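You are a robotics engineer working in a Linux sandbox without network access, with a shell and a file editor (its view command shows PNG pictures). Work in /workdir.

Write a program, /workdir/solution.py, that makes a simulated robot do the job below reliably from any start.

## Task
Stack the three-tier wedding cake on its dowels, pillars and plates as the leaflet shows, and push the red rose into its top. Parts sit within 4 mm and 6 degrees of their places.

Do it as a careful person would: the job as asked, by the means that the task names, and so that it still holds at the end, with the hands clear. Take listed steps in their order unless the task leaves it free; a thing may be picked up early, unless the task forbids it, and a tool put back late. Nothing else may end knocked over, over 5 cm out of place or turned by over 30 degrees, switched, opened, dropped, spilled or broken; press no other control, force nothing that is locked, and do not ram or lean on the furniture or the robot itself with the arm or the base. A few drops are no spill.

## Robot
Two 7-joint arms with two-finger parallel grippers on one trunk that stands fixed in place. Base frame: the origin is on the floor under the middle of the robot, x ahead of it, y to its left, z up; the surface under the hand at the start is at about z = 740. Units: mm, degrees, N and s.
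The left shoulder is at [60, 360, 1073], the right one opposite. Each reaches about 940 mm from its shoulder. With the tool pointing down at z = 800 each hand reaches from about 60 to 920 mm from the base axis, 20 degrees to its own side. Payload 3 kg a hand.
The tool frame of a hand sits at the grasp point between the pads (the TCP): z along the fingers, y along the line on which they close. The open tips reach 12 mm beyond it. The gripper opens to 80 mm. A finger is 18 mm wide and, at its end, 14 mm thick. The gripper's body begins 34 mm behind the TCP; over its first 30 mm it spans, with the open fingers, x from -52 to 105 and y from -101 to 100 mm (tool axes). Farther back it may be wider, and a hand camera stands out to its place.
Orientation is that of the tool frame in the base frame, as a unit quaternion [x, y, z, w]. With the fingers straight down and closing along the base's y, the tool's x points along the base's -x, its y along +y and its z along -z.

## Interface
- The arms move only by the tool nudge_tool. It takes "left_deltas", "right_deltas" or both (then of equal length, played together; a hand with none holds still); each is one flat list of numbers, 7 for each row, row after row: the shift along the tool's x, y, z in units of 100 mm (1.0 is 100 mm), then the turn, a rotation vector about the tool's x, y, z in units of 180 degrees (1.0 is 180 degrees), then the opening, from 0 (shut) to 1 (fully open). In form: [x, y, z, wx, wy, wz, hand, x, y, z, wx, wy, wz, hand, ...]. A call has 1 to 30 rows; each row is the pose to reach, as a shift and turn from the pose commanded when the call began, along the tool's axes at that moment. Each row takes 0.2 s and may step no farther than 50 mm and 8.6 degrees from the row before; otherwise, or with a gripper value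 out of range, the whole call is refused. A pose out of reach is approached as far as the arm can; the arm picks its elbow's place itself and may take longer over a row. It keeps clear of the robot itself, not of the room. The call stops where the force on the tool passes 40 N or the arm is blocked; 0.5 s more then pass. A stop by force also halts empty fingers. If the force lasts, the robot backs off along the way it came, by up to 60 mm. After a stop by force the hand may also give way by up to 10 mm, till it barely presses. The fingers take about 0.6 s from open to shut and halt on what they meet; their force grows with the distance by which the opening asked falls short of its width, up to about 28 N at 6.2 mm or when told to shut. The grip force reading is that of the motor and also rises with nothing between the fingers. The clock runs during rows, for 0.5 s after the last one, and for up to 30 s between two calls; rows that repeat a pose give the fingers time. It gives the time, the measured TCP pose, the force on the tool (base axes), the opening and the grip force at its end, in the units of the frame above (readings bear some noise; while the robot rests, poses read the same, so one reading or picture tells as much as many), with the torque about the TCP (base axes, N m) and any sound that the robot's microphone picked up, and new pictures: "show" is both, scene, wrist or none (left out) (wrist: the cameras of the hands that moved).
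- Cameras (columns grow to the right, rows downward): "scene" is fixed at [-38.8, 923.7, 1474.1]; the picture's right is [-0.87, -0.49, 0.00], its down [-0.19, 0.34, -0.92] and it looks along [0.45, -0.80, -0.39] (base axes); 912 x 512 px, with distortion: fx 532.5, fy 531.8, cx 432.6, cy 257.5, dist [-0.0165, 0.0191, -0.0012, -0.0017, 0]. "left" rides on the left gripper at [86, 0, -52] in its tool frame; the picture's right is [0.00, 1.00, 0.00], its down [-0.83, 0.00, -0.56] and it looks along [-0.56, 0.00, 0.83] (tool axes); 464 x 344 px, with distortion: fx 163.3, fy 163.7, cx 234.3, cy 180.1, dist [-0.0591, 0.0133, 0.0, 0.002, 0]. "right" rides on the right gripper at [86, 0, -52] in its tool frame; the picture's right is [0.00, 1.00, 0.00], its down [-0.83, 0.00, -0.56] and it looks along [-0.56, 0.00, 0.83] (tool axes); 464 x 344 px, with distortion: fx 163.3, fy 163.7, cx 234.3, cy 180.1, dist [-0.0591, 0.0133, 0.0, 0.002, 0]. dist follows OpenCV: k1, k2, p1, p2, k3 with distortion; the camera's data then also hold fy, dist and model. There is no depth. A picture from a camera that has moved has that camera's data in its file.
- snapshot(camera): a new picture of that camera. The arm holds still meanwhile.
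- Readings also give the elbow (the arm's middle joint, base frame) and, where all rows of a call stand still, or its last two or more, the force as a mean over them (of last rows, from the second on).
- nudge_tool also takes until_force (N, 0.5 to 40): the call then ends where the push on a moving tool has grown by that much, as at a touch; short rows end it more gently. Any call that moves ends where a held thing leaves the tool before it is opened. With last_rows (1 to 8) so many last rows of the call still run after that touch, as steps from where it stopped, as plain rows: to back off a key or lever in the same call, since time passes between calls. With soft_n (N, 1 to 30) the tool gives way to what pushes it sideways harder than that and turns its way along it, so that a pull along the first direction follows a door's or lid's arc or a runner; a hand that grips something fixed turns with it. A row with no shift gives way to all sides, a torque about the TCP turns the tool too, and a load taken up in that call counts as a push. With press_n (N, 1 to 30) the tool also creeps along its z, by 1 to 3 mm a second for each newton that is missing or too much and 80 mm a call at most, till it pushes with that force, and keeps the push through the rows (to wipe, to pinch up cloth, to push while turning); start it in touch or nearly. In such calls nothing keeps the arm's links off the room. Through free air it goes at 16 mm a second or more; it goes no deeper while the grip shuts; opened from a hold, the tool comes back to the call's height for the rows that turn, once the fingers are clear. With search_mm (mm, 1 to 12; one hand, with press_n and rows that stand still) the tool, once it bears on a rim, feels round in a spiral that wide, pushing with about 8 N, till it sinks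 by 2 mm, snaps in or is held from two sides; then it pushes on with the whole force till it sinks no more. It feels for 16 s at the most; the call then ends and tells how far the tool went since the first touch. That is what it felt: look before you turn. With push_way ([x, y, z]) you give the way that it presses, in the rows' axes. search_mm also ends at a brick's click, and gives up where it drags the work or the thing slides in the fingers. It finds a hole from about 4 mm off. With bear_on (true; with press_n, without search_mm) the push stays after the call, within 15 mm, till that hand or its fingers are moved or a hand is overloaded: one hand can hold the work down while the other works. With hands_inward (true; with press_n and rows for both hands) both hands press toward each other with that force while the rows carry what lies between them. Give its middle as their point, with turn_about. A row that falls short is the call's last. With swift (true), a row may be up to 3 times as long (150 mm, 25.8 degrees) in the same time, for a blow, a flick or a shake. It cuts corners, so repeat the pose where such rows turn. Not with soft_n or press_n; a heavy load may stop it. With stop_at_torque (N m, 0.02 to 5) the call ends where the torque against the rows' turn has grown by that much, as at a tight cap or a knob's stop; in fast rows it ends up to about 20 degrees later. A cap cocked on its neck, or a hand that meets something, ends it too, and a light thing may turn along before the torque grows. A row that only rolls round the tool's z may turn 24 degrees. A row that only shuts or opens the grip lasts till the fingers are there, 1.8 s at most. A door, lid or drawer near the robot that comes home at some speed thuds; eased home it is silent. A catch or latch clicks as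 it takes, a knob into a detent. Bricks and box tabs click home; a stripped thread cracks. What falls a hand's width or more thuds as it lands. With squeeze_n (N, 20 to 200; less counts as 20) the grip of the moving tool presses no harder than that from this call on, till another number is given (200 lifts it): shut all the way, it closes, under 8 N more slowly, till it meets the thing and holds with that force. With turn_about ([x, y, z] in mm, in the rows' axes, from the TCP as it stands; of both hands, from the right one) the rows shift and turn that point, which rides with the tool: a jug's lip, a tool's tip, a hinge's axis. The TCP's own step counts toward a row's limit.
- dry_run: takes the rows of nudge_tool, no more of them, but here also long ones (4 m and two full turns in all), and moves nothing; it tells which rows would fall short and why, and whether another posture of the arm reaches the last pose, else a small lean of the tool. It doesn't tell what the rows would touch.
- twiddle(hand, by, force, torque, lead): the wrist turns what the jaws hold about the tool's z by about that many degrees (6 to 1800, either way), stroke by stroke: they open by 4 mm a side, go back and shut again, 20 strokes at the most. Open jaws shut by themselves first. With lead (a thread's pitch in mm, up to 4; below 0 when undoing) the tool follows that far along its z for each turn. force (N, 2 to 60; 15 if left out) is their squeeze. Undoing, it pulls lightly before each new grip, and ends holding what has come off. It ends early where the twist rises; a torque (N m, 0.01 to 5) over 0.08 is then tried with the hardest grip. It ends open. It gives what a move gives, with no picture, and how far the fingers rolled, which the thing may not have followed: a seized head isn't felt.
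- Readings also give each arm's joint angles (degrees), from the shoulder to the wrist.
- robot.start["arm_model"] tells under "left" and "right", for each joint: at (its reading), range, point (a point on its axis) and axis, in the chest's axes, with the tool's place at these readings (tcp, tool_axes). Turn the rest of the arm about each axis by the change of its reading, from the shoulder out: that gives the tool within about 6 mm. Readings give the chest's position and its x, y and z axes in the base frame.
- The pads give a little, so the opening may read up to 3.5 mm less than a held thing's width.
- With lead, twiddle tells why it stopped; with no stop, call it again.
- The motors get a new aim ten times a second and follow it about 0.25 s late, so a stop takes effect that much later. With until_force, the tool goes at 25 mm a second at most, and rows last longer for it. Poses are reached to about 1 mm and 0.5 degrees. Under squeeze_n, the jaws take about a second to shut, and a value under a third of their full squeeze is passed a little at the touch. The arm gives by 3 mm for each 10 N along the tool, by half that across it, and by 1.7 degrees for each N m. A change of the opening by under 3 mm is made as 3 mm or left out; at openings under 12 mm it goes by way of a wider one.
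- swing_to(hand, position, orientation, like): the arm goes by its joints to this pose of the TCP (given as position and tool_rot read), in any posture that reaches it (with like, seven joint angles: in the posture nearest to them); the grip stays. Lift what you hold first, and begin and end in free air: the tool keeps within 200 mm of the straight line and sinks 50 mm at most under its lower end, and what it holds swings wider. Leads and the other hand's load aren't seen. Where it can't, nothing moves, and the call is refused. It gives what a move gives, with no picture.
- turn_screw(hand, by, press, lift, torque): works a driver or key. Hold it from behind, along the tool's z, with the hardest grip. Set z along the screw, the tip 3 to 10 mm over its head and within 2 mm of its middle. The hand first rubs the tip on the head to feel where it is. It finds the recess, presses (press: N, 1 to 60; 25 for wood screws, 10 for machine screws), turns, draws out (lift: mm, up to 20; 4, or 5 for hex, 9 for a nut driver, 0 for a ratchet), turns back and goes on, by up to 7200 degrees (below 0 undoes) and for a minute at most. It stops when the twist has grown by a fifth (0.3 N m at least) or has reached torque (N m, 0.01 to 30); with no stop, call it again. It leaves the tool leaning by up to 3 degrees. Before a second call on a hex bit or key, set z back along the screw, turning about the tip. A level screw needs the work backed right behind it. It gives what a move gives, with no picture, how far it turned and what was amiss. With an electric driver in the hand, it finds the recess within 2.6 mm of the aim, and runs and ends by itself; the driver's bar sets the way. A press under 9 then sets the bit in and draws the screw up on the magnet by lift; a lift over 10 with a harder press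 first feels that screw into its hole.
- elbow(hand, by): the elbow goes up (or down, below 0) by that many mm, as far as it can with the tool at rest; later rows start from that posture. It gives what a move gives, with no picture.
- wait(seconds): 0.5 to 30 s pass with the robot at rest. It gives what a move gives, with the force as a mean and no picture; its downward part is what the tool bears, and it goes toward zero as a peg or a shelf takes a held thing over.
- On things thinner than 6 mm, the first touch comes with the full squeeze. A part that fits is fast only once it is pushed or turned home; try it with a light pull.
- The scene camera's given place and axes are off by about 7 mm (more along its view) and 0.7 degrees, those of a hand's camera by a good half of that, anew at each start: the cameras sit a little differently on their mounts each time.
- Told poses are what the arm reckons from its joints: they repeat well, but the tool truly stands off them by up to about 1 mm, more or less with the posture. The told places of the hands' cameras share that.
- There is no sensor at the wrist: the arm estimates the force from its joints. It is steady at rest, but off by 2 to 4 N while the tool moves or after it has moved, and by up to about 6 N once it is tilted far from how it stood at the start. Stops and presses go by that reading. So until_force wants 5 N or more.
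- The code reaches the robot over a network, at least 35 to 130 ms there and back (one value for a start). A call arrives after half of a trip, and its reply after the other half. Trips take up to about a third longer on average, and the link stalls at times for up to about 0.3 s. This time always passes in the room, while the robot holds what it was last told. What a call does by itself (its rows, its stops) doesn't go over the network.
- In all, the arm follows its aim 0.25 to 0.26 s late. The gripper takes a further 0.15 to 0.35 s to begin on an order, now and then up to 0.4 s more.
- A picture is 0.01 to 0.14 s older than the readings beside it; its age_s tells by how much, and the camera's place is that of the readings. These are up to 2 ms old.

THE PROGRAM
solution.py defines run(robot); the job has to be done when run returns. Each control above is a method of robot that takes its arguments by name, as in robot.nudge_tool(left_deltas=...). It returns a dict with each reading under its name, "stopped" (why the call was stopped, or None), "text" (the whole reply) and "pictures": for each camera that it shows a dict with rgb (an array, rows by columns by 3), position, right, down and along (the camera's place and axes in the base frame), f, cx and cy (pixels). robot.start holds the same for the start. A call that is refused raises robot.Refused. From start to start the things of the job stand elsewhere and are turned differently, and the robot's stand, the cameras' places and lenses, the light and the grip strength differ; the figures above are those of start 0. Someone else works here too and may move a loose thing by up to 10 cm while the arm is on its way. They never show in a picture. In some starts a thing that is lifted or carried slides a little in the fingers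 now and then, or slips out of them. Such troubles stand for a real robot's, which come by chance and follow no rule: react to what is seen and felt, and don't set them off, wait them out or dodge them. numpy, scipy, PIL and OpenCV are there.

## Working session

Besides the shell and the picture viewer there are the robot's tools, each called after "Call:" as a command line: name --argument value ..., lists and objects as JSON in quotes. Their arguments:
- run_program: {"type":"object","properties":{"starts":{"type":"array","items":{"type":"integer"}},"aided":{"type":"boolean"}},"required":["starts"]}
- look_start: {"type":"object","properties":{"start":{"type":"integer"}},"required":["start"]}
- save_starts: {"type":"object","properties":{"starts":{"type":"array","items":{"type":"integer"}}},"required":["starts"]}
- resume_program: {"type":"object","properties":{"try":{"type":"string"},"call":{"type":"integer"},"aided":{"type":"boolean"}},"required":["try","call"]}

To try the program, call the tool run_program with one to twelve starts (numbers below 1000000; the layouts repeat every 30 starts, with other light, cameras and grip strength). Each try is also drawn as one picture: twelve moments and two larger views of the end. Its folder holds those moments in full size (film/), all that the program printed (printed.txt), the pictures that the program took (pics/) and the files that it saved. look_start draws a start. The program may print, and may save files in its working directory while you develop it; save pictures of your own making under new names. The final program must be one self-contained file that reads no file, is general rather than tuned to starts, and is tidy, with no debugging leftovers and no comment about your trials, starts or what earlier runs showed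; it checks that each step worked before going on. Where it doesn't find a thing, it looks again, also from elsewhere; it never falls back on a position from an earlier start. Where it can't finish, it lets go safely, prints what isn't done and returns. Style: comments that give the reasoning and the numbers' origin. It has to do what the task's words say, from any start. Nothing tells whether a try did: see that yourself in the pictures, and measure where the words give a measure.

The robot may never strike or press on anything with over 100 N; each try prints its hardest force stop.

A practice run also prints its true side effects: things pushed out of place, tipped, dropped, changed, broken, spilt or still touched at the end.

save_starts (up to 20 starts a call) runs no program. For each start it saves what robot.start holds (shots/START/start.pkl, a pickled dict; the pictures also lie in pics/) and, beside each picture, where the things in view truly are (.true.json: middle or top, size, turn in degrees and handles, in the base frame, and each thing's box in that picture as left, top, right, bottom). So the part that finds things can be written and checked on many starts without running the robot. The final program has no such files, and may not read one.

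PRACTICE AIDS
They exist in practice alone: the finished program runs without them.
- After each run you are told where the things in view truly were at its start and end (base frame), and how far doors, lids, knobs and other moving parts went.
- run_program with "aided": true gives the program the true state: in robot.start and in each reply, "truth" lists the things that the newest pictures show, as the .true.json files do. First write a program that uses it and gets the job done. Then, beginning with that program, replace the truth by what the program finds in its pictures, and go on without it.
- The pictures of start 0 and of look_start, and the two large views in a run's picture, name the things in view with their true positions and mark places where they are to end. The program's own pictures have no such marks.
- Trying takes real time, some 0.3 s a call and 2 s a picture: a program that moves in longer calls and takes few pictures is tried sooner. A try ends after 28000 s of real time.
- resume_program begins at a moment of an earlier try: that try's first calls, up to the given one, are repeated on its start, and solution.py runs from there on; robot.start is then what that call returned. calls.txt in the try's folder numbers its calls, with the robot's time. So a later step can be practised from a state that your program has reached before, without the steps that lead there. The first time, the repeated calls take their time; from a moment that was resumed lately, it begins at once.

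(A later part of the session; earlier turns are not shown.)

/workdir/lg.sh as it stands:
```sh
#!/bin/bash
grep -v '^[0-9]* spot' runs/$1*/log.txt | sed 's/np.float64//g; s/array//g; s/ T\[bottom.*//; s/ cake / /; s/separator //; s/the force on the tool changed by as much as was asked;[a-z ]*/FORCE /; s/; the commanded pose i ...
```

Call:
run_program --starts '[38,39,40,41,42,43,44,45,46,47,48,49]' --aided true

```text
start 38: the program ran to its end; ended at 898 s after 629 calls; force stops 0; side effects: none; picture: runs/046_start38/film.png
truly, at the start (base frame, mm): bottom cake tier middle [795.0, 50.0, 796.0], turned -90.0 degrees; long cake dowel middle [630.0, -115.0, 814.0], turned -90.0 degrees; long cake pillar middle [697.0, -115.0, 780.0], turned -90.0 degrees; long cake dowel middle [630.0, -163.0, 814.0], turned -90.0 degrees; long cake pillar middle [697.0, -177.0, 780.0], turned -90.0 degrees; long cake dowel middle [630.0, -211.0, 814.0], turned -90.0 degrees; long cake pillar middle [697.0, -239.0, 780.0], turned -90.0 degrees; long cake dowel middle [630.0, -259.0, 814.0], turned -90.0 degrees; long cake pillar middle [697.0, -301.0, 780.0], turned -90.0 degrees; large separator plate middle [830.0, -255.0, 765.0], turned -90.0 degrees; middle cake tier middle [700.0, 320.0, 808.0], turned -90.0 degrees; short cake dowel middle [780.0, -115.0, 797.0], turned -90.0 degrees; short cake pillar middle [630.0, 110.0, 772.0], turned -90.0 degrees; short cake dowel middle [830.0, -115.0, 797.0], turned -90.0 degrees; short cake pillar middle [630.0, 50.0, 772.0], turned -90.0 degrees; short cake dowel middle [880.0, -115.0, 797.0], turned -90.0 degrees
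truly, at the end (base frame, mm): bottom cake tier middle [795.0, 50.0, 796.0], turned -90.0 degrees; long cake pillar middle [831.0, 13.0, 872.0], turned -91.0 degrees; long cake pillar middle [831.0, 87.0, 872.0], turned -75.0 degrees; long cake pillar middle [757.0, 14.0, 872.0], turned -70.0 degrees; long cake pillar middle [758.0, 87.0, 872.0], turned -84.0 degrees; large separator plate middle [794.0, 51.0, 906.0], turned -90.0 degrees; middle cake tier middle [794.0, 50.0, 943.0], turned -92.0 degrees; short cake pillar middle [827.0, 49.0, 1001.0], turned -89.0 degrees; short cake pillar middle [775.0, 21.0, 1001.0], turned -81.0 degrees; short cake pillar middle [778.0, 80.0, 1001.0], turned -82.0 degrees; small separator plate middle [793.0, 50.0, 1028.0], turned -92.0 degrees; top cake tier middle [792.0, 49.0, 1056.0], turned -90.0 degrees; large red sugar rose middle [792.0, 50.0, 1087.0], turned -69.0 degrees
Done: survey of the table
Setback: stopped in row 4 (left hand): the held thing left the tool; the commanded pose is now the measured one
Done: long dowels
Done: long pillars
Done: large plate
Done: middle tier
Done: short dowels
Done: short pillars
Done: small plate
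Done: top tier
Done: rose

start 39: the program ran to its end; ended at 889 s after 607 calls; force stops 0; side effects: none; picture: runs/046_start39/film.png
truly, at the start (base frame, mm): bottom cake tier middle [795.0, 50.0, 796.0], turned -90.0 degrees; long cake dowel middle [630.0, -115.0, 814.0], turned -90.0 degrees; long cake pillar middle [697.0, -115.0, 780.0], turned -90.0 degrees; long cake dowel middle [630.0, -163.0, 814.0], turned -90.0 degrees; long cake pillar middle [697.0, -177.0, 780.0], turned -90.0 degrees; long cake dowel middle [630.0, -211.0, 814.0], turned -90.0 degrees; long cake pillar middle [697.0, -239.0, 780.0], turned -90.0 degrees; long cake dowel middle [630.0, -259.0, 814.0], turned -90.0 degrees; long cake pillar middle [697.0, -301.0, 780.0], turned -90.0 degrees; large separator plate middle [830.0, -255.0, 765.0], turned -90.0 degrees; middle cake tier middle [700.0, 320.0, 808.0], turned -90.0 degrees; short cake dowel middle [780.0, -115.0, 797.0], turned -90.0 degrees; short cake pillar middle [630.0, 110.0, 772.0], turned -90.0 degrees; short cake dowel middle [830.0, -115.0, 797.0], turned -90.0 degrees; short cake pillar middle [630.0, 50.0, 772.0], turned -90.0 degrees; short cake dowel middle [880.0, -115.0, 797.0], turned -90.0 degrees
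truly, at the end (base frame, mm): bottom cake tier middle [795.0, 50.0, 796.0], turned -90.0 degrees; long cake pillar middle [832.0, 13.0, 872.0], turned -91.0 degrees; long cake pillar middle [832.0, 87.0, 872.0], turned -68.0 degrees; long cake pillar middle [758.0, 14.0, 872.0], turned -68.0 degrees; long cake pillar middle [759.0, 87.0, 872.0], turned -86.0 degrees; large separator plate middle [795.0, 51.0, 906.0], turned -90.0 degrees; middle cake tier middle [795.0, 51.0, 943.0], turned -91.0 degrees; short cake pillar middle [830.0, 50.0, 1001.0], turned -90.0 degrees; short cake pillar middle [778.0, 21.0, 1001.0], turned -82.0 degrees; short cake pillar middle [778.0, 80.0, 1001.0], turned -82.0 degrees; small separator plate middle [795.0, 51.0, 1028.0], turned -91.0 degrees; top cake tier middle [796.0, 50.0, 1056.0], turned -90.0 degrees; large red sugar rose middle [795.0, 50.0, 1087.0], turned -72.0 degrees
Done: survey of the table
Done: long dowels
Done: long pillars
Done: large plate
Done: middle tier
Done: short dowels
Done: short pillars
Done: small plate
Done: top tier
Done: rose

start 40: the program ran to its end; ended at 877 s after 609 calls; force stops 0; side effects: none; picture: runs/046_start40/film.png
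truly, at the start (base frame, mm): bottom cake tier middle [795.0, 50.0, 796.0], turned -90.0 degrees; long cake dowel middle [630.0, -115.0, 814.0], turned -90.0 degrees; long cake pillar middle [697.0, -115.0, 780.0], turned -90.0 degrees; long cake dowel middle [630.0, -163.0, 814.0], turned -90.0 degrees; long cake pillar middle [697.0, -177.0, 780.0], turned -90.0 degrees; long cake dowel middle [630.0, -211.0, 814.0], turned -90.0 degrees; long cake pillar middle [697.0, -239.0, 780.0], turned -90.0 degrees; long cake dowel middle [630.0, -259.0, 814.0], turned -90.0 degrees; long cake pillar middle [697.0, -301.0, 780.0], turned -90.0 degrees; large separator plate middle [830.0, -255.0, 765.0], turned -90.0 degrees; middle cake tier middle [700.0, 320.0, 808.0], turned -90.0 degrees; short cake dowel middle [780.0, -115.0, 797.0], turned -90.0 degrees; short cake pillar middle [630.0, 110.0, 772.0], turned -90.0 degrees; short cake dowel middle [830.0, -115.0, 797.0], turned -90.0 degrees; short cake pillar middle [630.0, 50.0, 772.0], turned -90.0 degrees; short cake dowel middle [880.0, -115.0, 797.0], turned -90.0 degrees
truly, at the end (base frame, mm): bottom cake tier middle [795.0, 50.0, 796.0], turned -90.0 degrees; long cake pillar middle [832.0, 14.0, 872.0], turned -90.0 degrees; long cake pillar middle [831.0, 88.0, 872.0], turned -76.0 degrees; long cake pillar middle [758.0, 14.0, 872.0], turned -67.0 degrees; long cake pillar middle [758.0, 88.0, 872.0], turned -83.0 degrees; large separator plate middle [794.0, 52.0, 906.0], turned -90.0 degrees; middle cake tier middle [794.0, 51.0, 943.0], turned -89.0 degrees; short cake pillar middle [828.0, 52.0, 1001.0], turned -90.0 degrees; short cake pillar middle [778.0, 21.0, 1001.0], turned -81.0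 degrees; short cake pillar middle [777.0, 80.0, 1001.0], turned -82.0 degrees; small separator plate middle [794.0, 51.0, 1028.0], turned -89.0 degrees; top cake tier middle [793.0, 51.0, 1056.0], turned -90.0 degrees; large red sugar rose middle [793.0, 52.0, 1087.0], turned -68.0 degrees
Done: survey of the table
Done: long dowels
Done: long pillars
Done: large plate
Done: middle tier
Done: short dowels
Done: short pillars
Done: small plate
Done: top tier
Done: rose

start 41: the program ran to its end; ended at 892 s after 620 calls; force stops 0; side effects: none; picture: runs/046_start41/film.png
truly, at the start (base frame, mm): bottom cake tier middle [795.0, 50.0, 796.0], turned -90.0 degrees; long cake dowel middle [630.0, -115.0, 814.0], turned -90.0 degrees; long cake pillar middle [697.0, -115.0, 780.0], turned -90.0 degrees; long cake dowel middle [630.0, -163.0, 814.0], turned -90.0 degrees; long cake pillar middle [697.0, -177.0, 780.0], turned -90.0 degrees; long cake dowel middle [630.0, -211.0, 814.0], turned -90.0 degrees; long cake pillar middle [697.0, -239.0, 780.0], turned -90.0 degrees; long cake dowel middle [630.0, -259.0, 814.0], turned -90.0 degrees; long cake pillar middle [697.0, -301.0, 780.0], turned -90.0 degrees; large separator plate middle [830.0, -255.0, 765.0], turned -90.0 degrees; middle cake tier middle [700.0, 320.0, 808.0], turned -90.0 degrees; short cake dowel middle [780.0, -115.0, 797.0], turned -90.0 degrees; short cake pillar middle [630.0, 110.0, 772.0], turned -90.0 degrees; short cake dowel middle [830.0, -115.0, 797.0], turned -90.0 degrees; short cake pillar middle [630.0, 50.0, 772.0], turned -90.0 degrees; short cake dowel middle [880.0, -115.0, 797.0], turned -90.0 degrees
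truly, at the end (base frame, mm): bottom cake tier middle [795.0, 50.0, 796.0], turned -90.0 degrees; long cake pillar middle [831.0, 14.0, 872.0], turned -90.0 degrees; long cake pillar middle [832.0, 87.0, 872.0], turned -74.0 degrees; long cake pillar middle [758.0, 14.0, 872.0], turned -69.0 degrees; long cake pillar middle [758.0, 87.0, 872.0], turned -86.0 degrees; large separator plate middle [795.0, 51.0, 906.0], turned -90.0 degrees; middle cake tier middle [795.0, 52.0, 943.0], turned -90.0 degrees; short cake pillar middle [830.0, 52.0, 1001.0], turned -90.0 degrees; short cake pillar middle [779.0, 23.0, 1001.0], turned -82.0 degrees; short cake pillar middle [779.0, 82.0, 1001.0], turned -82.0 degrees; small separator plate middle [795.0, 52.0, 1028.0], turned -90.0 degrees; top cake tier middle [796.0, 52.0, 1056.0], turned -90.0 degrees; large red sugar rose middle [796.0, 52.0, 1087.0], turned -68.0 degrees
Done: survey of the table
Done: long dowels
Done: long pillars
Done: large plate
Done: middle tier
Done: short dowels
Done: short pillars
Done: small plate
Done: top tier
Done: rose

start 42: the program ran to its end; ended at 902 s after 598 calls; force stops 0; side effects: none; picture: runs/046_start42/film.png
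truly, at the start (base frame, mm): bottom cake tier middle [795.0, 50.0, 796.0], turned -90.0 degrees; long cake dowel middle [630.0, -115.0, 814.0], turned -90.0 degrees; long cake pillar middle [697.0, -115.0, 780.0], turned -90.0 degrees; long cake dowel middle [630.0, -163.0, 814.0], turned -90.0 degrees; long cake pillar middle [697.0, -177.0, 780.0], turned -90.0 degrees; long cake dowel middle [630.0, -211.0, 814.0], turned -90.0 degrees; long cake pillar middle [697.0, -239.0, 780.0], turned -90.0 degrees; long cake dowel middle [630.0, -259.0, 814.0], turned -90.0 degrees; long cake pillar middle [697.0, -301.0, 780.0], turned -90.0 degrees; large separator plate middle [830.0, -255.0, 765.0], turned -90.0 degrees; middle cake tier middle [700.0, 320.0, 808.0], turned -90.0 degrees; short cake dowel middle [780.0, -115.0, 797.0], turned -90.0 degrees; short cake pillar middle [630.0, 110.0, 772.0], turned -90.0 degrees; short cake dowel middle [830.0, -115.0, 797.0], turned -90.0 degrees; short cake pillar middle [630.0, 50.0, 772.0], turned -90.0 degrees; short cake dowel middle [880.0, -115.0, 797.0], turned -90.0 degrees
truly, at the end (base frame, mm): bottom cake tier middle [795.0, 50.0, 796.0], turned -90.0 degrees; long cake pillar middle [833.0, 13.0, 872.0], turned -90.0 degrees; long cake pillar middle [833.0, 86.0, 872.0], turned -68.0 degrees; long cake pillar middle [759.0, 13.0, 872.0], turned -68.0 degrees; long cake pillar middle [759.0, 87.0, 872.0], turned -86.0 degrees; large separator plate middle [796.0, 50.0, 906.0], turned -90.0 degrees; middle cake tier middle [796.0, 50.0, 943.0], turned -91.0 degrees; short cake pillar middle [829.0, 49.0, 1001.0], turned -91.0 degrees; short cake pillar middle [778.0, 21.0, 1001.0], turned -81.0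 degrees; short cake pillar middle [779.0, 79.0, 1001.0], turned -82.0 degrees; small separator plate middle [795.0, 50.0, 1028.0], turned -91.0 degrees; top cake tier middle [795.0, 49.0, 1056.0], turned -90.0 degrees; large red sugar rose middle [795.0, 49.0, 1087.0], turned -69.0 degrees
Done: survey of the table
Done: long dowels
Done: long pillars
Done: large plate
Done: middle tier
Done: short dowels
Done: short pillars
Done: small plate
Done: top tier
Done: rose

start 43: the program ran to its end; ended at 877 s after 599 calls; force stops 0; side effects: none; picture: runs/046_start43/film.png
truly, at the start (base frame, mm): bottom cake tier middle [795.0, 50.0, 796.0], turned -90.0 degrees; long cake dowel middle [630.0, -115.0, 814.0], turned -90.0 degrees; long cake pillar middle [697.0, -115.0, 780.0], turned -90.0 degrees; long cake dowel middle [630.0, -163.0, 814.0], turned -90.0 degrees; long cake pillar middle [697.0, -177.0, 780.0], turned -90.0 degrees; long cake dowel middle [630.0, -211.0, 814.0], turned -90.0 degrees; long cake pillar middle [697.0, -239.0, 780.0], turned -90.0 degrees; long cake dowel middle [630.0, -259.0, 814.0], turned -90.0 degrees; long cake pillar middle [697.0, -301.0, 780.0], turned -90.0 degrees; large separator plate middle [830.0, -255.0, 765.0], turned -90.0 degrees; middle cake tier middle [700.0, 320.0, 808.0], turned -90.0 degrees; short cake dowel middle [780.0, -115.0, 797.0], turned -90.0 degrees; short cake pillar middle [630.0, 110.0, 772.0], turned -90.0 degrees; short cake dowel middle [830.0, -115.0, 797.0], turned -90.0 degrees; short cake pillar middle [630.0, 50.0, 772.0], turned -90.0 degrees; short cake dowel middle [880.0, -115.0, 797.0], turned -90.0 degrees
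truly, at the end (base frame, mm): bottom cake tier middle [795.0, 50.0, 796.0], turned -90.0 degrees; long cake pillar middle [831.0, 13.0, 872.0], turned -90.0 degrees; long cake pillar middle [831.0, 86.0, 872.0], turned -77.0 degrees; long cake pillar middle [757.0, 13.0, 872.0], turned -68.0 degrees; long cake pillar middle [758.0, 86.0, 872.0], turned -84.0 degrees; large separator plate middle [794.0, 49.0, 906.0], turned -90.0 degrees; middle cake tier middle [794.0, 49.0, 943.0], turned -89.0 degrees; short cake pillar middle [828.0, 49.0, 1001.0], turned -89.0 degrees; short cake pillar middle [777.0, 19.0, 1001.0], turned -82.0 degrees; short cake pillar middle [776.0, 77.0, 1001.0], turned -82.0 degrees; small separator plate middle [793.0, 48.0, 1028.0], turned -89.0 degrees; top cake tier middle [794.0, 47.0, 1056.0], turned -90.0 degrees; large red sugar rose middle [794.0, 48.0, 1087.0], turned -68.0 degrees
Done: survey of the table
Done: long dowels
Done: long pillars
Done: large plate
Done: middle tier
Done: short dowels
Done: short pillars
Done: small plate
Done: top tier
Done: rose

start 44: the program ran to its end; ended at 864 s after 617 calls; force stops 0; side effects: none; picture: runs/046_start44/film.png
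truly, at the start (base frame, mm): bottom cake tier middle [795.0, 50.0, 796.0], turned -90.0 degrees; long cake dowel middle [630.0, -115.0, 814.0], turned -90.0 degrees; long cake pillar middle [697.0, -115.0, 780.0], turned -90.0 degrees; long cake dowel middle [630.0, -163.0, 814.0], turned -90.0 degrees; long cake pillar middle [697.0, -177.0, 780.0], turned -90.0 degrees; long cake dowel middle [630.0, -211.0, 814.0], turned -90.0 degrees; long cake pillar middle [697.0, -239.0, 780.0], turned -90.0 degrees; long cake dowel middle [630.0, -259.0, 814.0], turned -90.0 degrees; long cake pillar middle [697.0, -301.0, 780.0], turned -90.0 degrees; large separator plate middle [830.0, -255.0, 765.0], turned -90.0 degrees; middle cake tier middle [700.0, 320.0, 808.0], turned -90.0 degrees; short cake dowel middle [780.0, -115.0, 797.0], turned -90.0 degrees; short cake pillar middle [630.0, 110.0, 772.0], turned -90.0 degrees; short cake dowel middle [830.0, -115.0, 797.0], turned -90.0 degrees; short cake pillar middle [630.0, 50.0, 772.0], turned -90.0 degrees; short cake dowel middle [880.0, -115.0, 797.0], turned -90.0 degrees
truly, at the end (base frame, mm): bottom cake tier middle [795.0, 50.0, 796.0], turned -90.0 degrees; long cake pillar middle [833.0, 14.0, 872.0], turned -89.0 degrees; long cake pillar middle [832.0, 88.0, 872.0], turned -76.0 degrees; long cake pillar middle [759.0, 14.0, 872.0], turned -68.0 degrees; long cake pillar middle [758.0, 87.0, 872.0], turned -87.0 degrees; large separator plate middle [796.0, 51.0, 906.0], turned -90.0 degrees; middle cake tier middle [795.0, 50.0, 943.0], turned -88.0 degrees; short cake pillar middle [829.0, 51.0, 1001.0], turned -90.0 degrees; short cake pillar middle [779.0, 21.0, 1001.0], turned -82.0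 degrees; short cake pillar middle [778.0, 79.0, 1001.0], turned -83.0 degrees; small separator plate middle [795.0, 50.0, 1028.0], turned -89.0 degrees; top cake tier middle [794.0, 50.0, 1056.0], turned -90.0 degrees; large red sugar rose middle [794.0, 50.0, 1087.0], turned -68.0 degrees
Done: survey of the table
Done: long dowels
Setback: stopped in row 4 (right hand): the held thing left the tool; the commanded pose is now the measured one
Done: long pillars
Done: large plate
Done: middle tier
Done: short dowels
Done: short pillars
Done: small plate
Done: top tier
Done: rose

start 45: the program ran to its end; ended at 876 s after 598 calls; force stops 0; side effects: none; picture: runs/046_start45/film.png
truly, at the start (base frame, mm): bottom cake tier middle [795.0, 50.0, 796.0], turned -90.0 degrees; long cake dowel middle [630.0, -115.0, 814.0], turned -90.0 degrees; long cake pillar middle [697.0, -115.0, 780.0], turned -90.0 degrees; long cake dowel middle [630.0, -163.0, 814.0], turned -90.0 degrees; long cake pillar middle [697.0, -177.0, 780.0], turned -90.0 degrees; long cake dowel middle [630.0, -211.0, 814.0], turned -90.0 degrees; long cake pillar middle [697.0, -239.0, 780.0], turned -90.0 degrees; long cake dowel middle [630.0, -259.0, 814.0], turned -90.0 degrees; long cake pillar middle [697.0, -301.0, 780.0], turned -90.0 degrees; large separator plate middle [830.0, -255.0, 765.0], turned -90.0 degrees; middle cake tier middle [700.0, 320.0, 808.0], turned -90.0 degrees; short cake dowel middle [780.0, -115.0, 797.0], turned -90.0 degrees; short cake pillar middle [630.0, 110.0, 772.0], turned -90.0 degrees; short cake dowel middle [830.0, -115.0, 797.0], turned -90.0 degrees; short cake pillar middle [630.0, 50.0, 772.0], turned -90.0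 degrees; short cake dowel middle [880.0, -115.0, 797.0], turned -90.0 degrees
truly, at the end (base frame, mm): bottom cake tier middle [795.0, 50.0, 796.0], turned -90.0 degrees; long cake pillar middle [832.0, 14.0, 872.0], turned -90.0 degrees; long cake pillar middle [832.0, 88.0, 872.0], turned -76.0 degrees; long cake pillar middle [758.0, 14.0, 872.0], turned -67.0 degrees; long cake pillar middle [758.0, 88.0, 872.0], turned -90.0 degrees; large separator plate middle [795.0, 51.0, 906.0], turned -90.0 degrees; middle cake tier middle [795.0, 51.0, 943.0], turned -90.0 degrees; short cake pillar middle [828.0, 52.0, 1001.0], turned -90.0 degrees; short cake pillar middle [778.0, 21.0, 1001.0], turned -81.0 degrees; short cake pillar middle [777.0, 80.0, 1001.0], turned -82.0 degrees; small separator plate middle [794.0, 50.0, 1028.0], turned -89.0 degrees; top cake tier middle [794.0, 50.0, 1056.0], turned -90.0 degrees; large red sugar rose middle [793.0, 50.0, 1087.0], turned -68.0 degrees
Done: survey of the table
Done: long dowels
Done: long pillars
Done: large plate
Done: middle tier
Done: short dowels
Done: short pillars
Done: small plate
Done: top tier
Done: rose

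start 46: the program ran to its end; ended at 891 s after 613 calls; force stops 0; side effects: none; picture: runs/046_start46/film.png
truly, at the start (base frame, mm): bottom cake tier middle [795.0, 50.0, 796.0], turned -90.0 degrees; long cake dowel middle [630.0, -115.0, 814.0], turned -90.0 degrees; long cake pillar middle [697.0, -115.0, 780.0], turned -90.0 degrees; long cake dowel middle [630.0, -163.0, 814.0], turned -90.0 degrees; long cake pillar middle [697.0, -177.0, 780.0], turned -90.0 degrees; long cake dowel middle [630.0, -211.0, 814.0], turned -90.0 degrees; long cake pillar middle [697.0, -239.0, 780.0], turned -90.0 degrees; long cake dowel middle [630.0, -259.0, 814.0], turned -90.0 degrees; long cake pillar middle [697.0, -301.0, 780.0], turned -90.0 degrees; large separator plate middle [830.0, -255.0, 765.0], turned -90.0 degrees; middle cake tier middle [700.0, 320.0, 808.0], turned -90.0 degrees; short cake dowel middle [780.0, -115.0, 797.0], turned -90.0 degrees; short cake pillar middle [630.0, 110.0, 772.0], turned -90.0 degrees; short cake dowel middle [830.0, -115.0, 797.0], turned -90.0 degrees; short cake pillar middle [630.0, 50.0, 772.0], turned -90.0 degrees; short cake dowel middle [880.0, -115.0, 797.0], turned -90.0 degrees
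truly, at the end (base frame, mm): bottom cake tier middle [795.0, 50.0, 796.0], turned -90.0 degrees; long cake pillar middle [832.0, 13.0, 872.0], turned -91.0 degrees; long cake pillar middle [833.0, 87.0, 872.0], turned -77.0 degrees; long cake pillar middle [759.0, 14.0, 872.0], turned -68.0 degrees; long cake pillar middle [759.0, 87.0, 872.0], turned -81.0 degrees; large separator plate middle [796.0, 51.0, 906.0], turned -90.0 degrees; middle cake tier middle [795.0, 51.0, 943.0], turned -90.0 degrees; short cake pillar middle [829.0, 50.0, 1001.0], turned -90.0 degrees; short cake pillar middle [778.0, 21.0, 1001.0], turned -83.0 degrees; short cake pillar middle [779.0, 80.0, 1001.0], turned -82.0 degrees; small separator plate middle [795.0, 51.0, 1028.0], turned -91.0 degrees; top cake tier middle [794.0, 51.0, 1056.0], turned -90.0 degrees; large red sugar rose middle [795.0, 51.0, 1087.0], turned -69.0 degrees
Done: survey of the table
Done: long dowels
Done: long pillars
Setback: the large plate is no longer where it was
Done: large plate
Done: middle tier
Done: short dowels
Done: short pillars
Done: small plate
Done: top tier
Done: rose

start 47: the program ran to its end; ended at 865 s after 612 calls; force stops 0; side effects: none; picture: runs/046_start47/film.png
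truly, at the start (base frame, mm): bottom cake tier middle [795.0, 50.0, 796.0], turned -90.0 degrees; long cake dowel middle [630.0, -115.0, 814.0], turned -90.0 degrees; long cake pillar middle [697.0, -115.0, 780.0], turned -90.0 degrees; long cake dowel middle [630.0, -163.0, 814.0], turned -90.0 degrees; long cake pillar middle [697.0, -177.0, 780.0], turned -90.0 degrees; long cake dowel middle [630.0, -211.0, 814.0], turned -90.0 degrees; long cake pillar middle [697.0, -239.0, 780.0], turned -90.0 degrees; long cake dowel middle [630.0, -259.0, 814.0], turned -90.0 degrees; long cake pillar middle [697.0, -301.0, 780.0], turned -90.0 degrees; large separator plate middle [830.0, -255.0, 765.0], turned -90.0 degrees; middle cake tier middle [700.0, 320.0, 808.0], turned -90.0 degrees; short cake dowel middle [780.0, -115.0, 797.0], turned -90.0 degrees; short cake pillar middle [630.0, 110.0, 772.0], turned -90.0 degrees; short cake dowel middle [830.0, -115.0, 797.0], turned -90.0 degrees; short cake pillar middle [630.0, 50.0, 772.0], turned -90.0 degrees; short cake dowel middle [880.0, -115.0, 797.0], turned -90.0 degrees
truly, at the end (base frame, mm): bottom cake tier middle [795.0, 50.0, 796.0], turned -90.0 degrees; long cake pillar middle [832.0, 14.0, 872.0], turned -91.0 degrees; long cake pillar middle [832.0, 88.0, 872.0], turned -76.0 degrees; long cake pillar middle [758.0, 14.0, 872.0], turned -69.0 degrees; long cake pillar middle [758.0, 88.0, 872.0], turned -90.0 degrees; large separator plate middle [795.0, 51.0, 906.0], turned -91.0 degrees; middle cake tier middle [795.0, 51.0, 943.0], turned -91.0 degrees; short cake pillar middle [828.0, 50.0, 1001.0], turned -90.0 degrees; short cake pillar middle [777.0, 21.0, 1001.0], turned -81.0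 degrees; short cake pillar middle [777.0, 80.0, 1001.0], turned -81.0 degrees; small separator plate middle [795.0, 51.0, 1028.0], turned -90.0 degrees; top cake tier middle [794.0, 51.0, 1056.0], turned -90.0 degrees; large red sugar rose middle [794.0, 50.0, 1087.0], turned -67.0 degrees
Done: survey of the table
Done: long dowels
Done: long pillars
Done: large plate
Done: middle tier
Done: short dowels
Done: short pillars
Done: small plate
Setback: the top tier is no longer where it was
Done: top tier
Done: rose

start 48: the program ran to its end; ended at 878 s after 615 calls; force stops 0; side effects: none; picture: runs/046_start48/film.png
truly, at the start (base frame, mm): bottom cake tier middle [795.0, 50.0, 796.0], turned -90.0 degrees; long cake dowel middle [630.0, -115.0, 814.0], turned -90.0 degrees; long cake pillar middle [697.0, -115.0, 780.0], turned -90.0 degrees; long cake dowel middle [630.0, -163.0, 814.0], turned -90.0 degrees; long cake pillar middle [697.0, -177.0, 780.0], turned -90.0 degrees; long cake dowel middle [630.0, -211.0, 814.0], turned -90.0 degrees; long cake pillar middle [697.0, -239.0, 780.0], turned -90.0 degrees; long cake dowel middle [630.0, -259.0, 814.0], turned -90.0 degrees; long cake pillar middle [697.0, -301.0, 780.0], turned -90.0 degrees; large separator plate middle [830.0, -255.0, 765.0], turned -90.0 degrees; middle cake tier middle [700.0, 320.0, 808.0], turned -90.0 degrees; short cake dowel middle [780.0, -115.0, 797.0], turned -90.0 degrees; short cake pillar middle [630.0, 110.0, 772.0], turned -90.0 degrees; short cake dowel middle [830.0, -115.0, 797.0], turned -90.0 degrees; short cake pillar middle [630.0, 50.0, 772.0], turned -90.0 degrees; short cake dowel middle [880.0, -115.0, 797.0], turned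 -90.0 degrees
truly, at the end (base frame, mm): bottom cake tier middle [795.0, 50.0, 796.0], turned -90.0 degrees; long cake pillar middle [832.0, 13.0, 872.0], turned -90.0 degrees; long cake pillar middle [832.0, 87.0, 872.0], turned -76.0 degrees; long cake pillar middle [758.0, 13.0, 872.0], turned -68.0 degrees; long cake pillar middle [758.0, 87.0, 872.0], turned -82.0 degrees; large separator plate middle [795.0, 50.0, 906.0], turned -90.0 degrees; middle cake tier middle [794.0, 50.0, 943.0], turned -91.0 degrees; short cake pillar middle [829.0, 50.0, 1001.0], turned -90.0 degrees; short cake pillar middle [778.0, 21.0, 1001.0], turned -81.0 degrees; short cake pillar middle [778.0, 80.0, 1001.0], turned -81.0 degrees; small separator plate middle [795.0, 50.0, 1028.0], turned -91.0 degrees; top cake tier middle [795.0, 50.0, 1056.0], turned -90.0 degrees; large red sugar rose middle [795.0, 50.0, 1087.0], turned -68.0 degrees
Done: survey of the table
Done: long dowels
Done: long pillars
Done: large plate
Done: middle tier
Done: short dowels
Done: short pillars
Done: small plate
Done: top tier
Done: rose

start 49: the program ran to its end; ended at 858 s after 612 calls; force stops 0; side effects: none; picture: runs/046_start49/film.png
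truly, at the start (base frame, mm): bottom cake tier middle [795.0, 50.0, 796.0], turned -90.0 degrees; long cake dowel middle [630.0, -115.0, 814.0], turned -90.0 degrees; long cake pillar middle [697.0, -115.0, 780.0], turned -90.0 degrees; long cake dowel middle [630.0, -163.0, 814.0], turned -90.0 degrees; long cake pillar middle [697.0, -177.0, 780.0], turned -90.0 degrees; long cake dowel middle [630.0, -211.0, 814.0], turned -90.0 degrees; long cake pillar middle [697.0, -239.0, 780.0], turned -90.0 degrees; long cake dowel middle [630.0, -259.0, 814.0], turned -90.0 degrees; long cake pillar middle [697.0, -301.0, 780.0], turned -90.0 degrees; large separator plate middle [830.0, -255.0, 765.0], turned -90.0 degrees; middle cake tier middle [700.0, 320.0, 808.0], turned -90.0 degrees; short cake dowel middle [780.0, -115.0, 797.0], turned -90.0 degrees; short cake pillar middle [630.0, 110.0, 772.0], turned -90.0 degrees; short cake dowel middle [830.0, -115.0, 797.0], turned -90.0 degrees; short cake pillar middle [630.0, 50.0, 772.0], turned -90.0 degrees; short cake dowel middle [880.0, -115.0, 797.0], turned -90.0 degrees
truly, at the end (base frame, mm): bottom cake tier middle [795.0, 50.0, 796.0], turned -90.0 degrees; long cake pillar middle [832.0, 13.0, 872.0], turned -91.0 degrees; long cake pillar middle [832.0, 87.0, 872.0], turned -78.0 degrees; long cake pillar middle [758.0, 13.0, 872.0], turned -67.0 degrees; long cake pillar middle [758.0, 87.0, 872.0], turned -90.0 degrees; large separator plate middle [795.0, 50.0, 906.0], turned -90.0 degrees; middle cake tier middle [795.0, 51.0, 943.0], turned -90.0 degrees; short cake pillar middle [829.0, 51.0, 1001.0], turned -90.0 degrees; short cake pillar middle [777.0, 21.0, 1001.0], turned -82.0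 degrees; short cake pillar middle [778.0, 80.0, 1001.0], turned -81.0 degrees; small separator plate middle [794.0, 51.0, 1028.0], turned -90.0 degrees; top cake tier middle [794.0, 51.0, 1056.0], turned -91.0 degrees; large red sugar rose middle [794.0, 51.0, 1087.0], turned -68.0 degrees
Done: survey of the table
Done: long dowels
Done: long pillars
Done: large plate
Done: middle tier
Done: short dowels
Done: short pillars
Done: small plate
Done: top tier
Done: rose
```

```bash
cd /workdir; for s in 38 44; do ./lg.sh 046_start$s | grep -B6 -A14 "PRINT Setback" | cut -c1-150; echo; done; for s in 38 39 40 41 42 43 44 45 46 47 48 49; do echo "$s: felt $(grep -c 'felt at' runs/046_start$s/log.txt) lowerstop $(grep -c 'lower stopped' runs/046_start$s/log.txt) pressed $(grep -c 'pressed home' runs/046_start$s/log.txt) sound $(grep -c SOUND runs/046_start$s/log.txt) short $(grep -c SHORT runs/046_start$s/log.txt)" $(grep 'held' runs/046_start$s/log.txt | grep ' off ' | tr -d '[]' | awk '{n=NF; if ($(n-2)<-4.5 || $n>1) printf "%s_%s(%s,%s,%s,t%s) ", $3,$4,$(n-4),$(n-3),$(n-2),$n}'); done
```

```text
28 calib right True [-1.5 -3.2 -1.6  0.3 -0.5  0.1] [(([794.6,  49.6, 842.6]), (134.9)), (([700.3, 319.7, 844. ]), (119.9))]
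28 PRINT Done: survey of the table call 18
28 plan long dowel [ 630. -114.  875.] left lean 30 yaws -38 -22 call 18
43   v9 inspect [ 629.8 -115.2  875. ] d [-0.2 -1.2  0. ] fit 0.98 T[long dowel [ 630. -115.] y-90 t0 z[754. 874.]]
45   v10 pick [ 629.6 -115.2  875. ] d [-0.1  0.   0. ] fit 0.99 T[long dowel [ 630. -115.] y-90 t0 z[754. 874.]]
50   stop ['go', 'move'] row 4 (left hand): the held thing left the tool  [-1.2, 0.4, -1.2] [0.1, 0.8, -3.0]
50 PRINT Setback: row 4 (left hand): the held thing left the tool measured one call 27
53   grip was 10.0
63 plan long dowel [ 629.8 -115.2  875. ] left lean 30 yaws -38 -22 call 36
71   v14 inspect [ 629.4 -115.7  875. ] d [-0.4 -0.5  0. ] fit 0.98 T[long dowel [ 630. -116.] y-82 t0 z[754. 874.]]
72   v15 pick [ 629.4 -115.5  875. ] d [0.  0.2 0. ] fit 0.99 T[long dowel [ 630. -116.] y-82 t0 z[754. 874.]]
77   picked gap 11.2 F 22.0 q [ 33  37   6 103 -18  10  16]
81   carried [831.3  86.1 971.2] gap 11.2 F 21.7 q [13 43  8 81 -7 27  0]
81     held long dowel off [-0.3 -0.1 -1.2] tilt 0
81   v16 measure_tier [795.9  49.3 842.5] d [ 1.3 -0.3 -0.8] fit 0.79
105   v17 shows [795.1  49.3 843.3] d [-0.9  0.   0. ] fit 0.99
105   v17 measure_tier [796.1  49.  842.5] d [ 0.1 -0.3 -0.8] fit 0.83
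105 plan long dowel [ 630. -159.  875.] left lean 30 yaws -38 -22 call 64
108   v18 inspect [ 630.1 -162.8  875. ] d [ 0.1 -3.8  0. ] fit 0.98 T[long dowel [ 630. -163.] y-90 t0 z[754. 874.]]
110   v19 pick [ 629.5 -163.   875. ] d [-0.6 -0.2  0. ] fit 0.99 T[long dowel [ 630. -163.] y-90 t0 z[754. 874.]]
115   picked gap 11.3 F 21.7 q [ 39  42   3  95 -16  14  18]

280   v34 shows [793.5  49.6 842.4] d [-1.8 -0.5  0. ] fit 0.99
280   v34 measure_tier [795.3  50.5 841.6] d [ 0.   0.5 -0.8] fit 0.80
280 plan long pillar [ 696.  -300.   810.4] right lean 30 yaws 30 30 call 194
286   v36 inspect [ 696.6 -301.7  810.4] d [ 0.6 -1.7  0. ] fit 0.63 T[long pillar [ 697. -301.] y-90 t0 z[750. 810.]]
288   v37 pick [ 696.8 -301.2  810.4] d [0.1 0.5 0. ] fit 0.52 T[long pillar [ 697. -301.] y-90 t0 z[750. 810.]]
293   stop ['go', 'move'] row 4 (right hand): the held thing left the tool [0.9, -1.4, 0.9] [0.3, -1.2, 0.5]
293 PRINT Setback: row 4 (right hand): the held thing left the tool measured one call 204
303 plan long pillar [ 693.6 -301.7  810.4] right lean 30 yaws 22 30 call 212
309   v42 inspect [ 694.3 -302.6  810.4] d [ 0.6 -0.9  0. ] fit 0.65 T[long pillar [ 695. -302.] y-94 t0 z[750. 810.]]
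311   v43 pick [ 694.3 -302.6  810.4] d [0. 0. 0.] fit 0.46 T[long pillar [ 695. -302.] y-94 t0 z[750. 810.]]
316   picked gap 25.2 F 39.0 q [ -7  34  18 120  54  -2 -71]
321   carried [758.3  87.6 953.5] gap 25.2 F 38.6 q [ 41  47 -11  77  12  27  -3]
321     held long pillar off [ 0.7  0.4 -0.5] tilt 0
321   v44 measure_tier [794.8  49.7 842.1] d [-0.5 -0.9 -0.4] fit 0.95
342   v45 shows [793.5  48.9 842.4] d [-1.3 -0.8  0. ] fit 0.99
342   v45 measure_tier [794.8  49.5 841.6] d [-0.  -0.1 -0.8] fit 0.96
342 plan long pillar [ 696.  -240.   810.4] right lean 30 yaws 8 30 call 241
348   v47 inspect [ 696.5 -239.5  810.4] d [0.5 0.5 0. ] fit 0.48 T[long pillar [ 697. -239.] y-90 t0 z[750. 810.]]
349   v48 pick [ 697.5 -238.8  810.4] d [1.  0.7 0. ] fit 0.54 T[long pillar [ 697. -239.] y-90 t0 z[750. 810.]]
354   picked gap 24.8 F 39.8 q [ 17  35  -1 122  30  -7 -23]
357   carried [758.1  12.7 953. ] gap 24.8 F 38.9 q [ 41  40 -14  90  22  22 -16]

38: felt 1 lowerstop 1 pressed 1 sound 0 short 0
39: felt 0 lowerstop 1 pressed 1 sound 0 short 0
40: felt 1 lowerstop 0 pressed 0 sound 0 short 0
41: felt 3 lowerstop 0 pressed 0 sound 0 short 0
42: felt 0 lowerstop 0 pressed 0 sound 0 short 0
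43: felt 0 lowerstop 0 pressed 0 sound 0 short 0
44: felt 0 lowerstop 0 pressed 0 sound 0 short 0
45: felt 0 lowerstop 0 pressed 0 sound 0 short 0
46: felt 0 lowerstop 0 pressed 0 sound 0 short 0
47: felt 0 lowerstop 1 pressed 1 sound 0 short 0 long_cake(1.1,0.2,-13.7,t0)
48: felt 3 lowerstop 0 pressed 0 sound 0 short 0
49: felt 3 lowerstop 0 pressed 0 sound 0 short 0
```

```bash
cd /workdir; for s in 38 39 40 41 47 48 49; do echo "== $s"; ./lg.sh 046_start$s | grep -B4 -A3 -E "felt at|lower stopped" | grep -v -E "picked|PRINT|plan|stop \[" | cut -c1-130; done
```

```text
== 38
368   carried [758.2  14.1 953.5] gap 24.3 F 21.8 q [ 50  43 -26  88  37  26 -25]
368   v48 measure_tier [795.3  50.6 842.4] d [-0.2  0.1 -1. ] fit 0.62
387   lower stopped at [758.9  12.4 908.9] goal 893.3
401   pressed home long pillar
401   v49 shows [793.6  48.9 843.3] d [-1.6 -1.6  0. ] fit 0.99
401   v49 measure_tier [794.8  49.9 842.7] d [-0.5 -0.7 -0.6] fit 0.92
--
856   carried [ 793.2   49.7 1152.8] gap 43.9 F 22.1 q [ 37  38 -12  66  11  42  -6]
859   v104 fit_rose [ 790.8   49.4 1085.8] d [-2.5 -1.   0. ] fit 1.00 
859   v104 fit_rose [ 793.7   48.7 1163.8] d [ 0.5 -1.   0. ] fit 0.93 
875   felt at [ 789.1   50.1 1124.9] lag 2.1 goal 1120.8
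892   v105 shows [ 789.5   49.6 1118.8] d [-1.3  0.2  0. ] fit 0.94 
898 end cpu 31 calls 629 pics 105
== 39
849   v98 fit_rose [ 794.8   51.6 1085.2] d [-0.9  1.1  0. ] fit 1.00 
849   v98 fit_rose [ 796.6   49.2 1163.6] d [ 0.5 -1.4  0. ] fit 0.80 
870   lower stopped at [ 793.6   51.9 1113.2] goal 1105.2
882   pressed home rose
882   v99 shows [ 793.4   50.6 1118.2] d [-1.4 -1.   0. ] fit 0.98 
== 40
774   v89 inspect [864.9 240.  805.3] d [0.9 0.  0. ] fit 0.87 
776   v90 pick [864.4 240.2 805.3] d [-0.5  0.2  0. ] fit 0.55 
790   carried [ 793.3   51.6 1099.6] gap 61.5 F 1.8 q [24 33 -1 76 -9 48 21]
805   felt at [ 791.8   52.1 1072.9] lag 0.9 goal 1069.5
822   grip was 16.5
822   v92 shows [ 794.6   51.  1084. ] d [ 1.6 -0.8  0. ] fit 1.00 
== 41
772   v89 inspect [864.9 240.  806.2] d [0.9 0.  0. ] fit 0.84 
774   v90 pick [863.2 240.2 806.2] d [-1.6  0.2  0. ] fit 0.54 
788   carried [ 796.3   52.1 1101.1] gap 61.1 F 1.9 q [29 34 -7 74 -4 48 18]
802   felt at [ 794.4   52.  1074.2] lag 1.0 goal 1071.2
811   felt at [ 797.    52.1 1077.8] lag 1.6 goal 1071.2
822   felt at [ 793.2   52.1 1072.5] lag 1.3 goal 1071.2
838   grip was 16.0
838   v92 shows [ 795.9   53.3 1085.2] d [-0.4  1.5  0. ] fit 1.00 
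== 47
129     held long dowel off [  1.1   0.2 -13.7] tilt 0
129   v19 measure_tier [794.7  49.4 842.2] d [-0.1  0.5 -0.4] fit 0.92
150   lower stopped at [757.3  86.5 890.5] goal 879.5
162   pressed home long dowel
162   v20 shows [794.9  49.4 842.5] d [0.1 0.  0. ] fit 0.99
162   v20 measure_tier [794.8  49.2 842.5] d [ 0.  -0.2 -0. ] fit 0.97
== 48
762   v89 inspect [865.  240.  805.8] d [1. 0. 0.] fit 0.85 
764   v90 pick [864.6 239.8 805.8] d [-0.4 -0.2  0. ] fit 0.56 
778   carried [ 793.7   48.5 1099.8] gap 61.6 F 1.6 q [ 18  33   7  76 -11  47  14]
793   felt at [ 792.9   49.5 1074.1] lag 1.3 goal 1069.8
801   felt at [ 795.    49.4 1076.4] lag 1.6 goal 1069.8
808   felt at [ 791.8   49.8 1078.7] lag 0.9 goal 1069.8
823   grip was 16.1
823   v92 shows [ 796.    50.  1084.8] d [1.6 0.9 0. ] fit 1.00 
== 49
91   carried [832.5  13.  970.2] gap 11.0 F 43.0 q [22 49  4 70 -7 31  6]
91     held long dowel off [-1.5  1.   0.8] tilt 0
91   v15 measure_tier [795.2  49.4 842.7] d [-0.5 -0.1  0.8] fit 0.58
102   felt at [830.2  12.7 951.4] lag 2.5 goal 937.9
119   grip was 6.5
119   v16 shows [795.5  49.4 841.9] d [0.4 0.  0. ] fit 0.98
119   v16 measure_tier [795.3  49.4 842.4] d [0.1 0.  0.5] fit 0.74
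--
677   v80 pick [632.9 -12.2 794.9] d [ 2.8 -1.5  0. ] fit 0.75 
686   carried [ 778.4   79.9 1059.7] gap 20.3 F 42.8 q [18 27  4 93 -1 30 -1]
686   v81 measure_tier [795.1  50.1 978.8] d [ 0.  -0.5 -0.1] fit 0.68 T[middle tier [795.  51.] y-90 t0 z[907. 979.]]
692   felt at [ 778.4   79.6 1052. ] lag 1.1 goal 1027.9
709   grip was -2.1
709   v82 shows [795.   50.2 978.9] d [-0.1  0.1  0. ] fit 1.00 T[middle tier [795.  50.] y-90 t0 z[907. 979.]]
709   v82 measure_tier [794.8  50.4 979.1] d [-0.3  0.3  0.1] fit 0.98 T[middle tier [795.  50.] y-90 t0 z[907. 979.]]
--
817   carried [ 794.6   50.3 1151.1] gap 43.5 F 42.6 q [ 39  38 -16  65  14  43  -7]
819   v97 fit_rose [ 792.    50.4 1084.4] d [-2.9  0.   0. ] fit 1.00 
819   v97 fit_rose [ 795.    49.3 1162.1] d [ 0.4 -1.   0. ] fit 0.92 
835   felt at [ 791.3   51.  1123.1] lag 1.7 goal 1119.4
851   v98 shows [ 791.5   51.  1117.4] d [-0.5  0.6  0. ] fit 0.92 
858 end cpu 29 calls 612 pics 98
```

```bash
cd /workdir; for f in $(grep -l "no longer where" runs/0[34]*/log.txt); do echo "$f: $(grep -E "^[0-9]+ plan|no longer where" $f | grep -B1 -A1 "no longer where" | grep plan | sed 's/lean.*//; s/^[0-9]* plan//' | tr -d '\n' | tr -s ' ')"; done | cut -c1-220; echo; grep -l "left the tool" runs/0*/log.txt | while read f; do echo "$f: $(grep -E "^[0-9]+ plan|stop .*left the tool" $f | grep -B1 "left the tool" | sed 's/lean.*//; s/left the tool.*//' | tr -d '\n' | tr -s ' ')"; done | cut -c1-220; ls -d runs/0[34]* | wc -l
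```

```text
runs/031_start11/log.txt:  long dowel [ 632. -213.3 873.2] left long dowel [ 630. -165. 873.2] right 
runs/031_start12/log.txt:  long dowel [ 631.6 -214. 873.2] left long dowel [ 630. -165. 873.2] right 
runs/036_start17/log.txt:  top tier [ 615. -159. 805.2] left top tier [ 804. -132. 805.2] right 
runs/041_start17/log.txt:  small plate [858. 372. 779.7] left small plate [776. 395.2 779.7] left 
runs/042_start27/log.txt:  small plate [858. 372. 779.8] left small plate [793.3 357. 779.8] left 
runs/043_start27/log.txt:  top tier [864. 240. 805.1] left top tier [876.6 317.5 805.1] left 
runs/043_start33/log.txt:  long dowel [ 629.9 -259.6 874.4] right 
runs/046_start46/log.txt:  large plate [ 828. -255. 780.6] right large plate [ 754.8 -246.3 780.6] right 
runs/046_start47/log.txt:  top tier [864. 237. 806.] left top tier [807.4 251.3 806. ] left 

runs/025_start7/log.txt: 32 plan large plate [ 828. -255. 779.6] right 92 stop ['go', 'move', 'show_plate'] stopped in row 4 (right hand): the held thing 
runs/027_start8/log.txt: 92 plan top tier [867. 240. 804.2] left 104 stop ['attempt', 'set_opening', 'pick'] stopped in row 3 (left hand): the held thing 122 stop ['attempt', 'lower', 'seat'] stopped in row 3 (left hand)
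runs/028_start8/log.txt: 124 stop ['attempt', 'top', 'g'] stopped in row 4 (left hand): the held thing 
runs/032_start11/log.txt: 670 plan top tier [809.9 315.4 806.2] left 681 stop ['play', 'attempt', 'set_opening'] stopped in row 3 (left hand): the held thing 
runs/032_start12/log.txt: 602 plan top tier [864. 237. 805.6] left 618 stop ['play', 'attempt', 'set_opening'] stopped in row 3 (left hand): the held thing 
runs/032_start9/log.txt: 594 plan top tier [864. 240. 805.4] left 609 stop ['play', 'attempt', 'set_opening'] stopped in row 3 (left hand): the held thing 610 stop ['play', 'attempt', 'set_opening'] stopped in row 3 (lef
runs/036_start15/log.txt: 604 plan top tier [864. 240. 806.] left 620 stop ['play', 'attempt', 'set_opening'] stopped in row 3 (left hand): the held thing 
runs/036_start16/log.txt: 598 plan top tier [864. 240. 805.4] left 614 stop ['play', 'attempt', 'set_opening'] stopped in row 3 (left hand): the held thing 
runs/036_start17/log.txt: 598 plan top tier [864. 240. 805.2] left 613 stop ['play', 'attempt', 'set_opening'] stopped in row 3 (left hand): the held thing 615 stop ['play', 'attempt', 'set_opening'] stopped in row 3 (le
runs/036_start18/log.txt: 602 plan top tier [867. 240. 805.7] left 620 stop ['play', 'attempt', 'set_opening'] stopped in row 3 (left hand): the held thing 
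runs/036_start19/log.txt: 627 plan top tier [867. 240. 806.6] left 643 stop ['play', 'attempt', 'set_opening'] stopped in row 3 (left hand): the held thing 
runs/036_start20/log.txt: 635 plan top tier [864. 240. 805.5] left 654 stop ['play', 'attempt', 'set_opening'] stopped in row 3 (left hand): the held thing 
runs/036_start22/log.txt: 627 plan top tier [864. 240. 805.4] left 643 stop ['play', 'attempt', 'set_opening'] stopped in row 3 (left hand): the held thing 
runs/036_start7/log.txt: 655 plan top tier [864. 240. 806.3] left 672 stop ['play', 'attempt', 'set_opening'] stopped in row 3 (left hand): the held thing 673 stop ['play', 'attempt', 'set_opening'] stopped in row 3 (lef
runs/038_start16/log.txt: 50 stop ['play', 'attempt', 'set_opening'] stopped in row 3 (left hand): the held thing 81 stop ['play', 'attempt', 'set_opening'] stopped in row 3 (left hand): the held thing 111 stop ['play', 
runs/038_start17/log.txt: 52 stop ['play', 'attempt', 'set_opening'] stopped in row 2 (left hand): the held thing 53 stop ['play', 'attempt', 'set_opening'] stopped in row 3 (left hand): the held thing 82 stop ['play', '
runs/039_start17/log.txt: 48 stop ['play', 'attempt', 'exp'] stopped in row 1 (left hand): the held thing 54 stop ['play', 'attempt', 'exp'] stopped in row 1 (left hand): the held thing 62 stop ['play', 'attempt', 'exp']
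runs/039_start18/log.txt: 106 stop ['play', 'attempt', 'exp'] stopped in row 1 (left hand): the held thing 116 stop ['play', 'attempt', 'exp'] stopped in row 1 (left hand): the held thing 123 stop ['play', 'attempt', 'ex
runs/039_start22/log.txt: 105 stop ['play', 'attempt', 'exp'] stopped in row 1 (left hand): the held thing 114 stop ['play', 'attempt', 'exp'] stopped in row 1 (left hand): the held thing 123 stop ['play', 'attempt', 'ex
runs/040_start17/log.txt: 47 stop ['play', 'attempt', 'exp'] stopped in row 1 (left hand): the held thing 57 stop ['play', 'attempt', 'exp'] stopped in row 1 (left hand): the held thing 66 stop ['play', 'attempt', 'exp']
runs/040_start18/log.txt: 98 stop ['play', 'attempt', 'exp'] stopped in row 1 (left hand): the held thing 108 stop ['play', 'attempt', 'exp'] stopped in row 1 (left hand): the held thing 119 stop ['play', 'attempt', 'exp
runs/041_start17/log.txt: 703 plan top tier [864. 240. 805.2] left 718 stop ['play', 'attempt', 'set_opening'] stopped in row 1 (left hand): the held thing 
runs/041_start25/log.txt: 683 plan top tier [864. 240. 806.1] left 698 stop ['play', 'attempt', 'set_opening'] stopped in row 2 (left hand): the held thing 
runs/042_start23/log.txt: 727 plan top tier [864. 240. 805.9] left 742 stop ['play', 'attempt', 'set_opening'] stopped in row 2 (left hand): the held thing 
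runs/042_start27/log.txt: 28 plan long dowel [ 630. -117. 873.8] left 50 stop ['play', 'go', 'move'] stopped in row 4 (left hand): the held thing 
runs/042_start28/log.txt: 696 plan top tier [864. 240. 807.2] left 711 stop ['play', 'attempt', 'set_opening'] stopped in row 3 (left hand): the held thing 
runs/042_start29/log.txt: 728 plan top tier [864. 240. 806.2] left 765 stop ['play', 'attempt', 'lower'] stopped in row 3 (left hand): the held thing 
runs/042_start30/log.txt: 700 plan top tier [864. 240. 806.1] left 715 stop ['play', 'attempt', 'set_opening'] stopped in row 1 (left hand): the held thing 
runs/042_start32/log.txt: 723 plan top tier [867. 240. 805.6] left 739 stop ['play', 'attempt', 'set_opening'] stopped in row 3 (left hand): the held thing 
runs/043_start27/log.txt: 1012 plan top tier [876.6 317.5 805.1] left 1023 stop ['play', 'attempt', 'set_opening'] stopped in row 2 (left hand): the held thing 1044 plan top tier [847.3 229.5 805.1] left 1056 stop ['play
runs/043_start34/log.txt: 1097 plan top tier [864. 240. 806.9] left 1113 stop ['play', 'attempt', 'set_opening'] stopped in row 3 (left hand): the held thing 
runs/043_start35/log.txt: 753 plan top tier [864. 240. 805.9] left 768 stop ['play', 'attempt', 'set_opening'] stopped in row 3 (left hand): the held thing 789 plan top tier [865. 240.2 805.9] left 800 stop ['play', 'att
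runs/043_start36/log.txt: 1002 plan top tier [864. 240. 806.1] left 1037 stop ['play', 'attempt', 'feel_down'] stopped in row 2 (left hand): the held thing 
runs/043_start37/log.txt: 1121 plan top tier [864. 240. 806.5] left 1136 stop ['play', 'attempt', 'set_opening'] stopped in row 3 (left hand): the held thing 
runs/044_start17/log.txt: 47 stop ['play', 'attempt', 'set_opening'] stopped in row 2 (left hand): the held thing 64 stop ['play', 'attempt', 'set_opening'] stopped in row 2 (left hand): the held thing 81 stop ['play', '
runs/044_start27/log.txt: 48 stop ['play', 'attempt', 'set_opening'] stopped in row 2 (left hand): the held thing 67 stop ['play', 'attempt', 'set_opening'] stopped in row 2 (left hand): the held thing 86 stop ['play', '
runs/044_start35/log.txt: 47 stop ['play', 'attempt', 'set_opening'] stopped in row 2 (left hand): the held thing 65 stop ['play', 'attempt', 'set_opening'] stopped in row 3 (left hand): the held thing 75 stop ['play', '
runs/045_start27/log.txt: 46 stop ['play', 'attempt', 'set_opening'] stopped in row 3 (left hand): the held thing 50 stop ['play', 'attempt', 'set_opening'] stopped in row 2 (left hand): the held thing 55 stop ['play', '
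runs/045_start35/log.txt: 46 stop ['play', 'attempt', 'set_opening'] stopped in row 2 (left hand): the held thing 49 stop ['play', 'attempt', 'set_opening'] stopped in row 3 (left hand): the held thing 54 stop ['play', '
runs/046_start38/log.txt: 28 plan long dowel [ 630. -114. 875.] left 50 stop ['play', 'go', 'move'] stopped in row 4 (left hand): the held thing 
runs/046_start39/log.txt: 775 plan top tier [864. 240. 806.4] left 792 stop ['play', 'attempt', 'set_opening'] stopped in row 3 (left hand): the held thing 
runs/046_start44/log.txt: 280 plan long pillar [ 696. -300. 810.4] right 293 stop ['play', 'go', 'move'] stopped in row 4 (right hand): the held thing 
68
```

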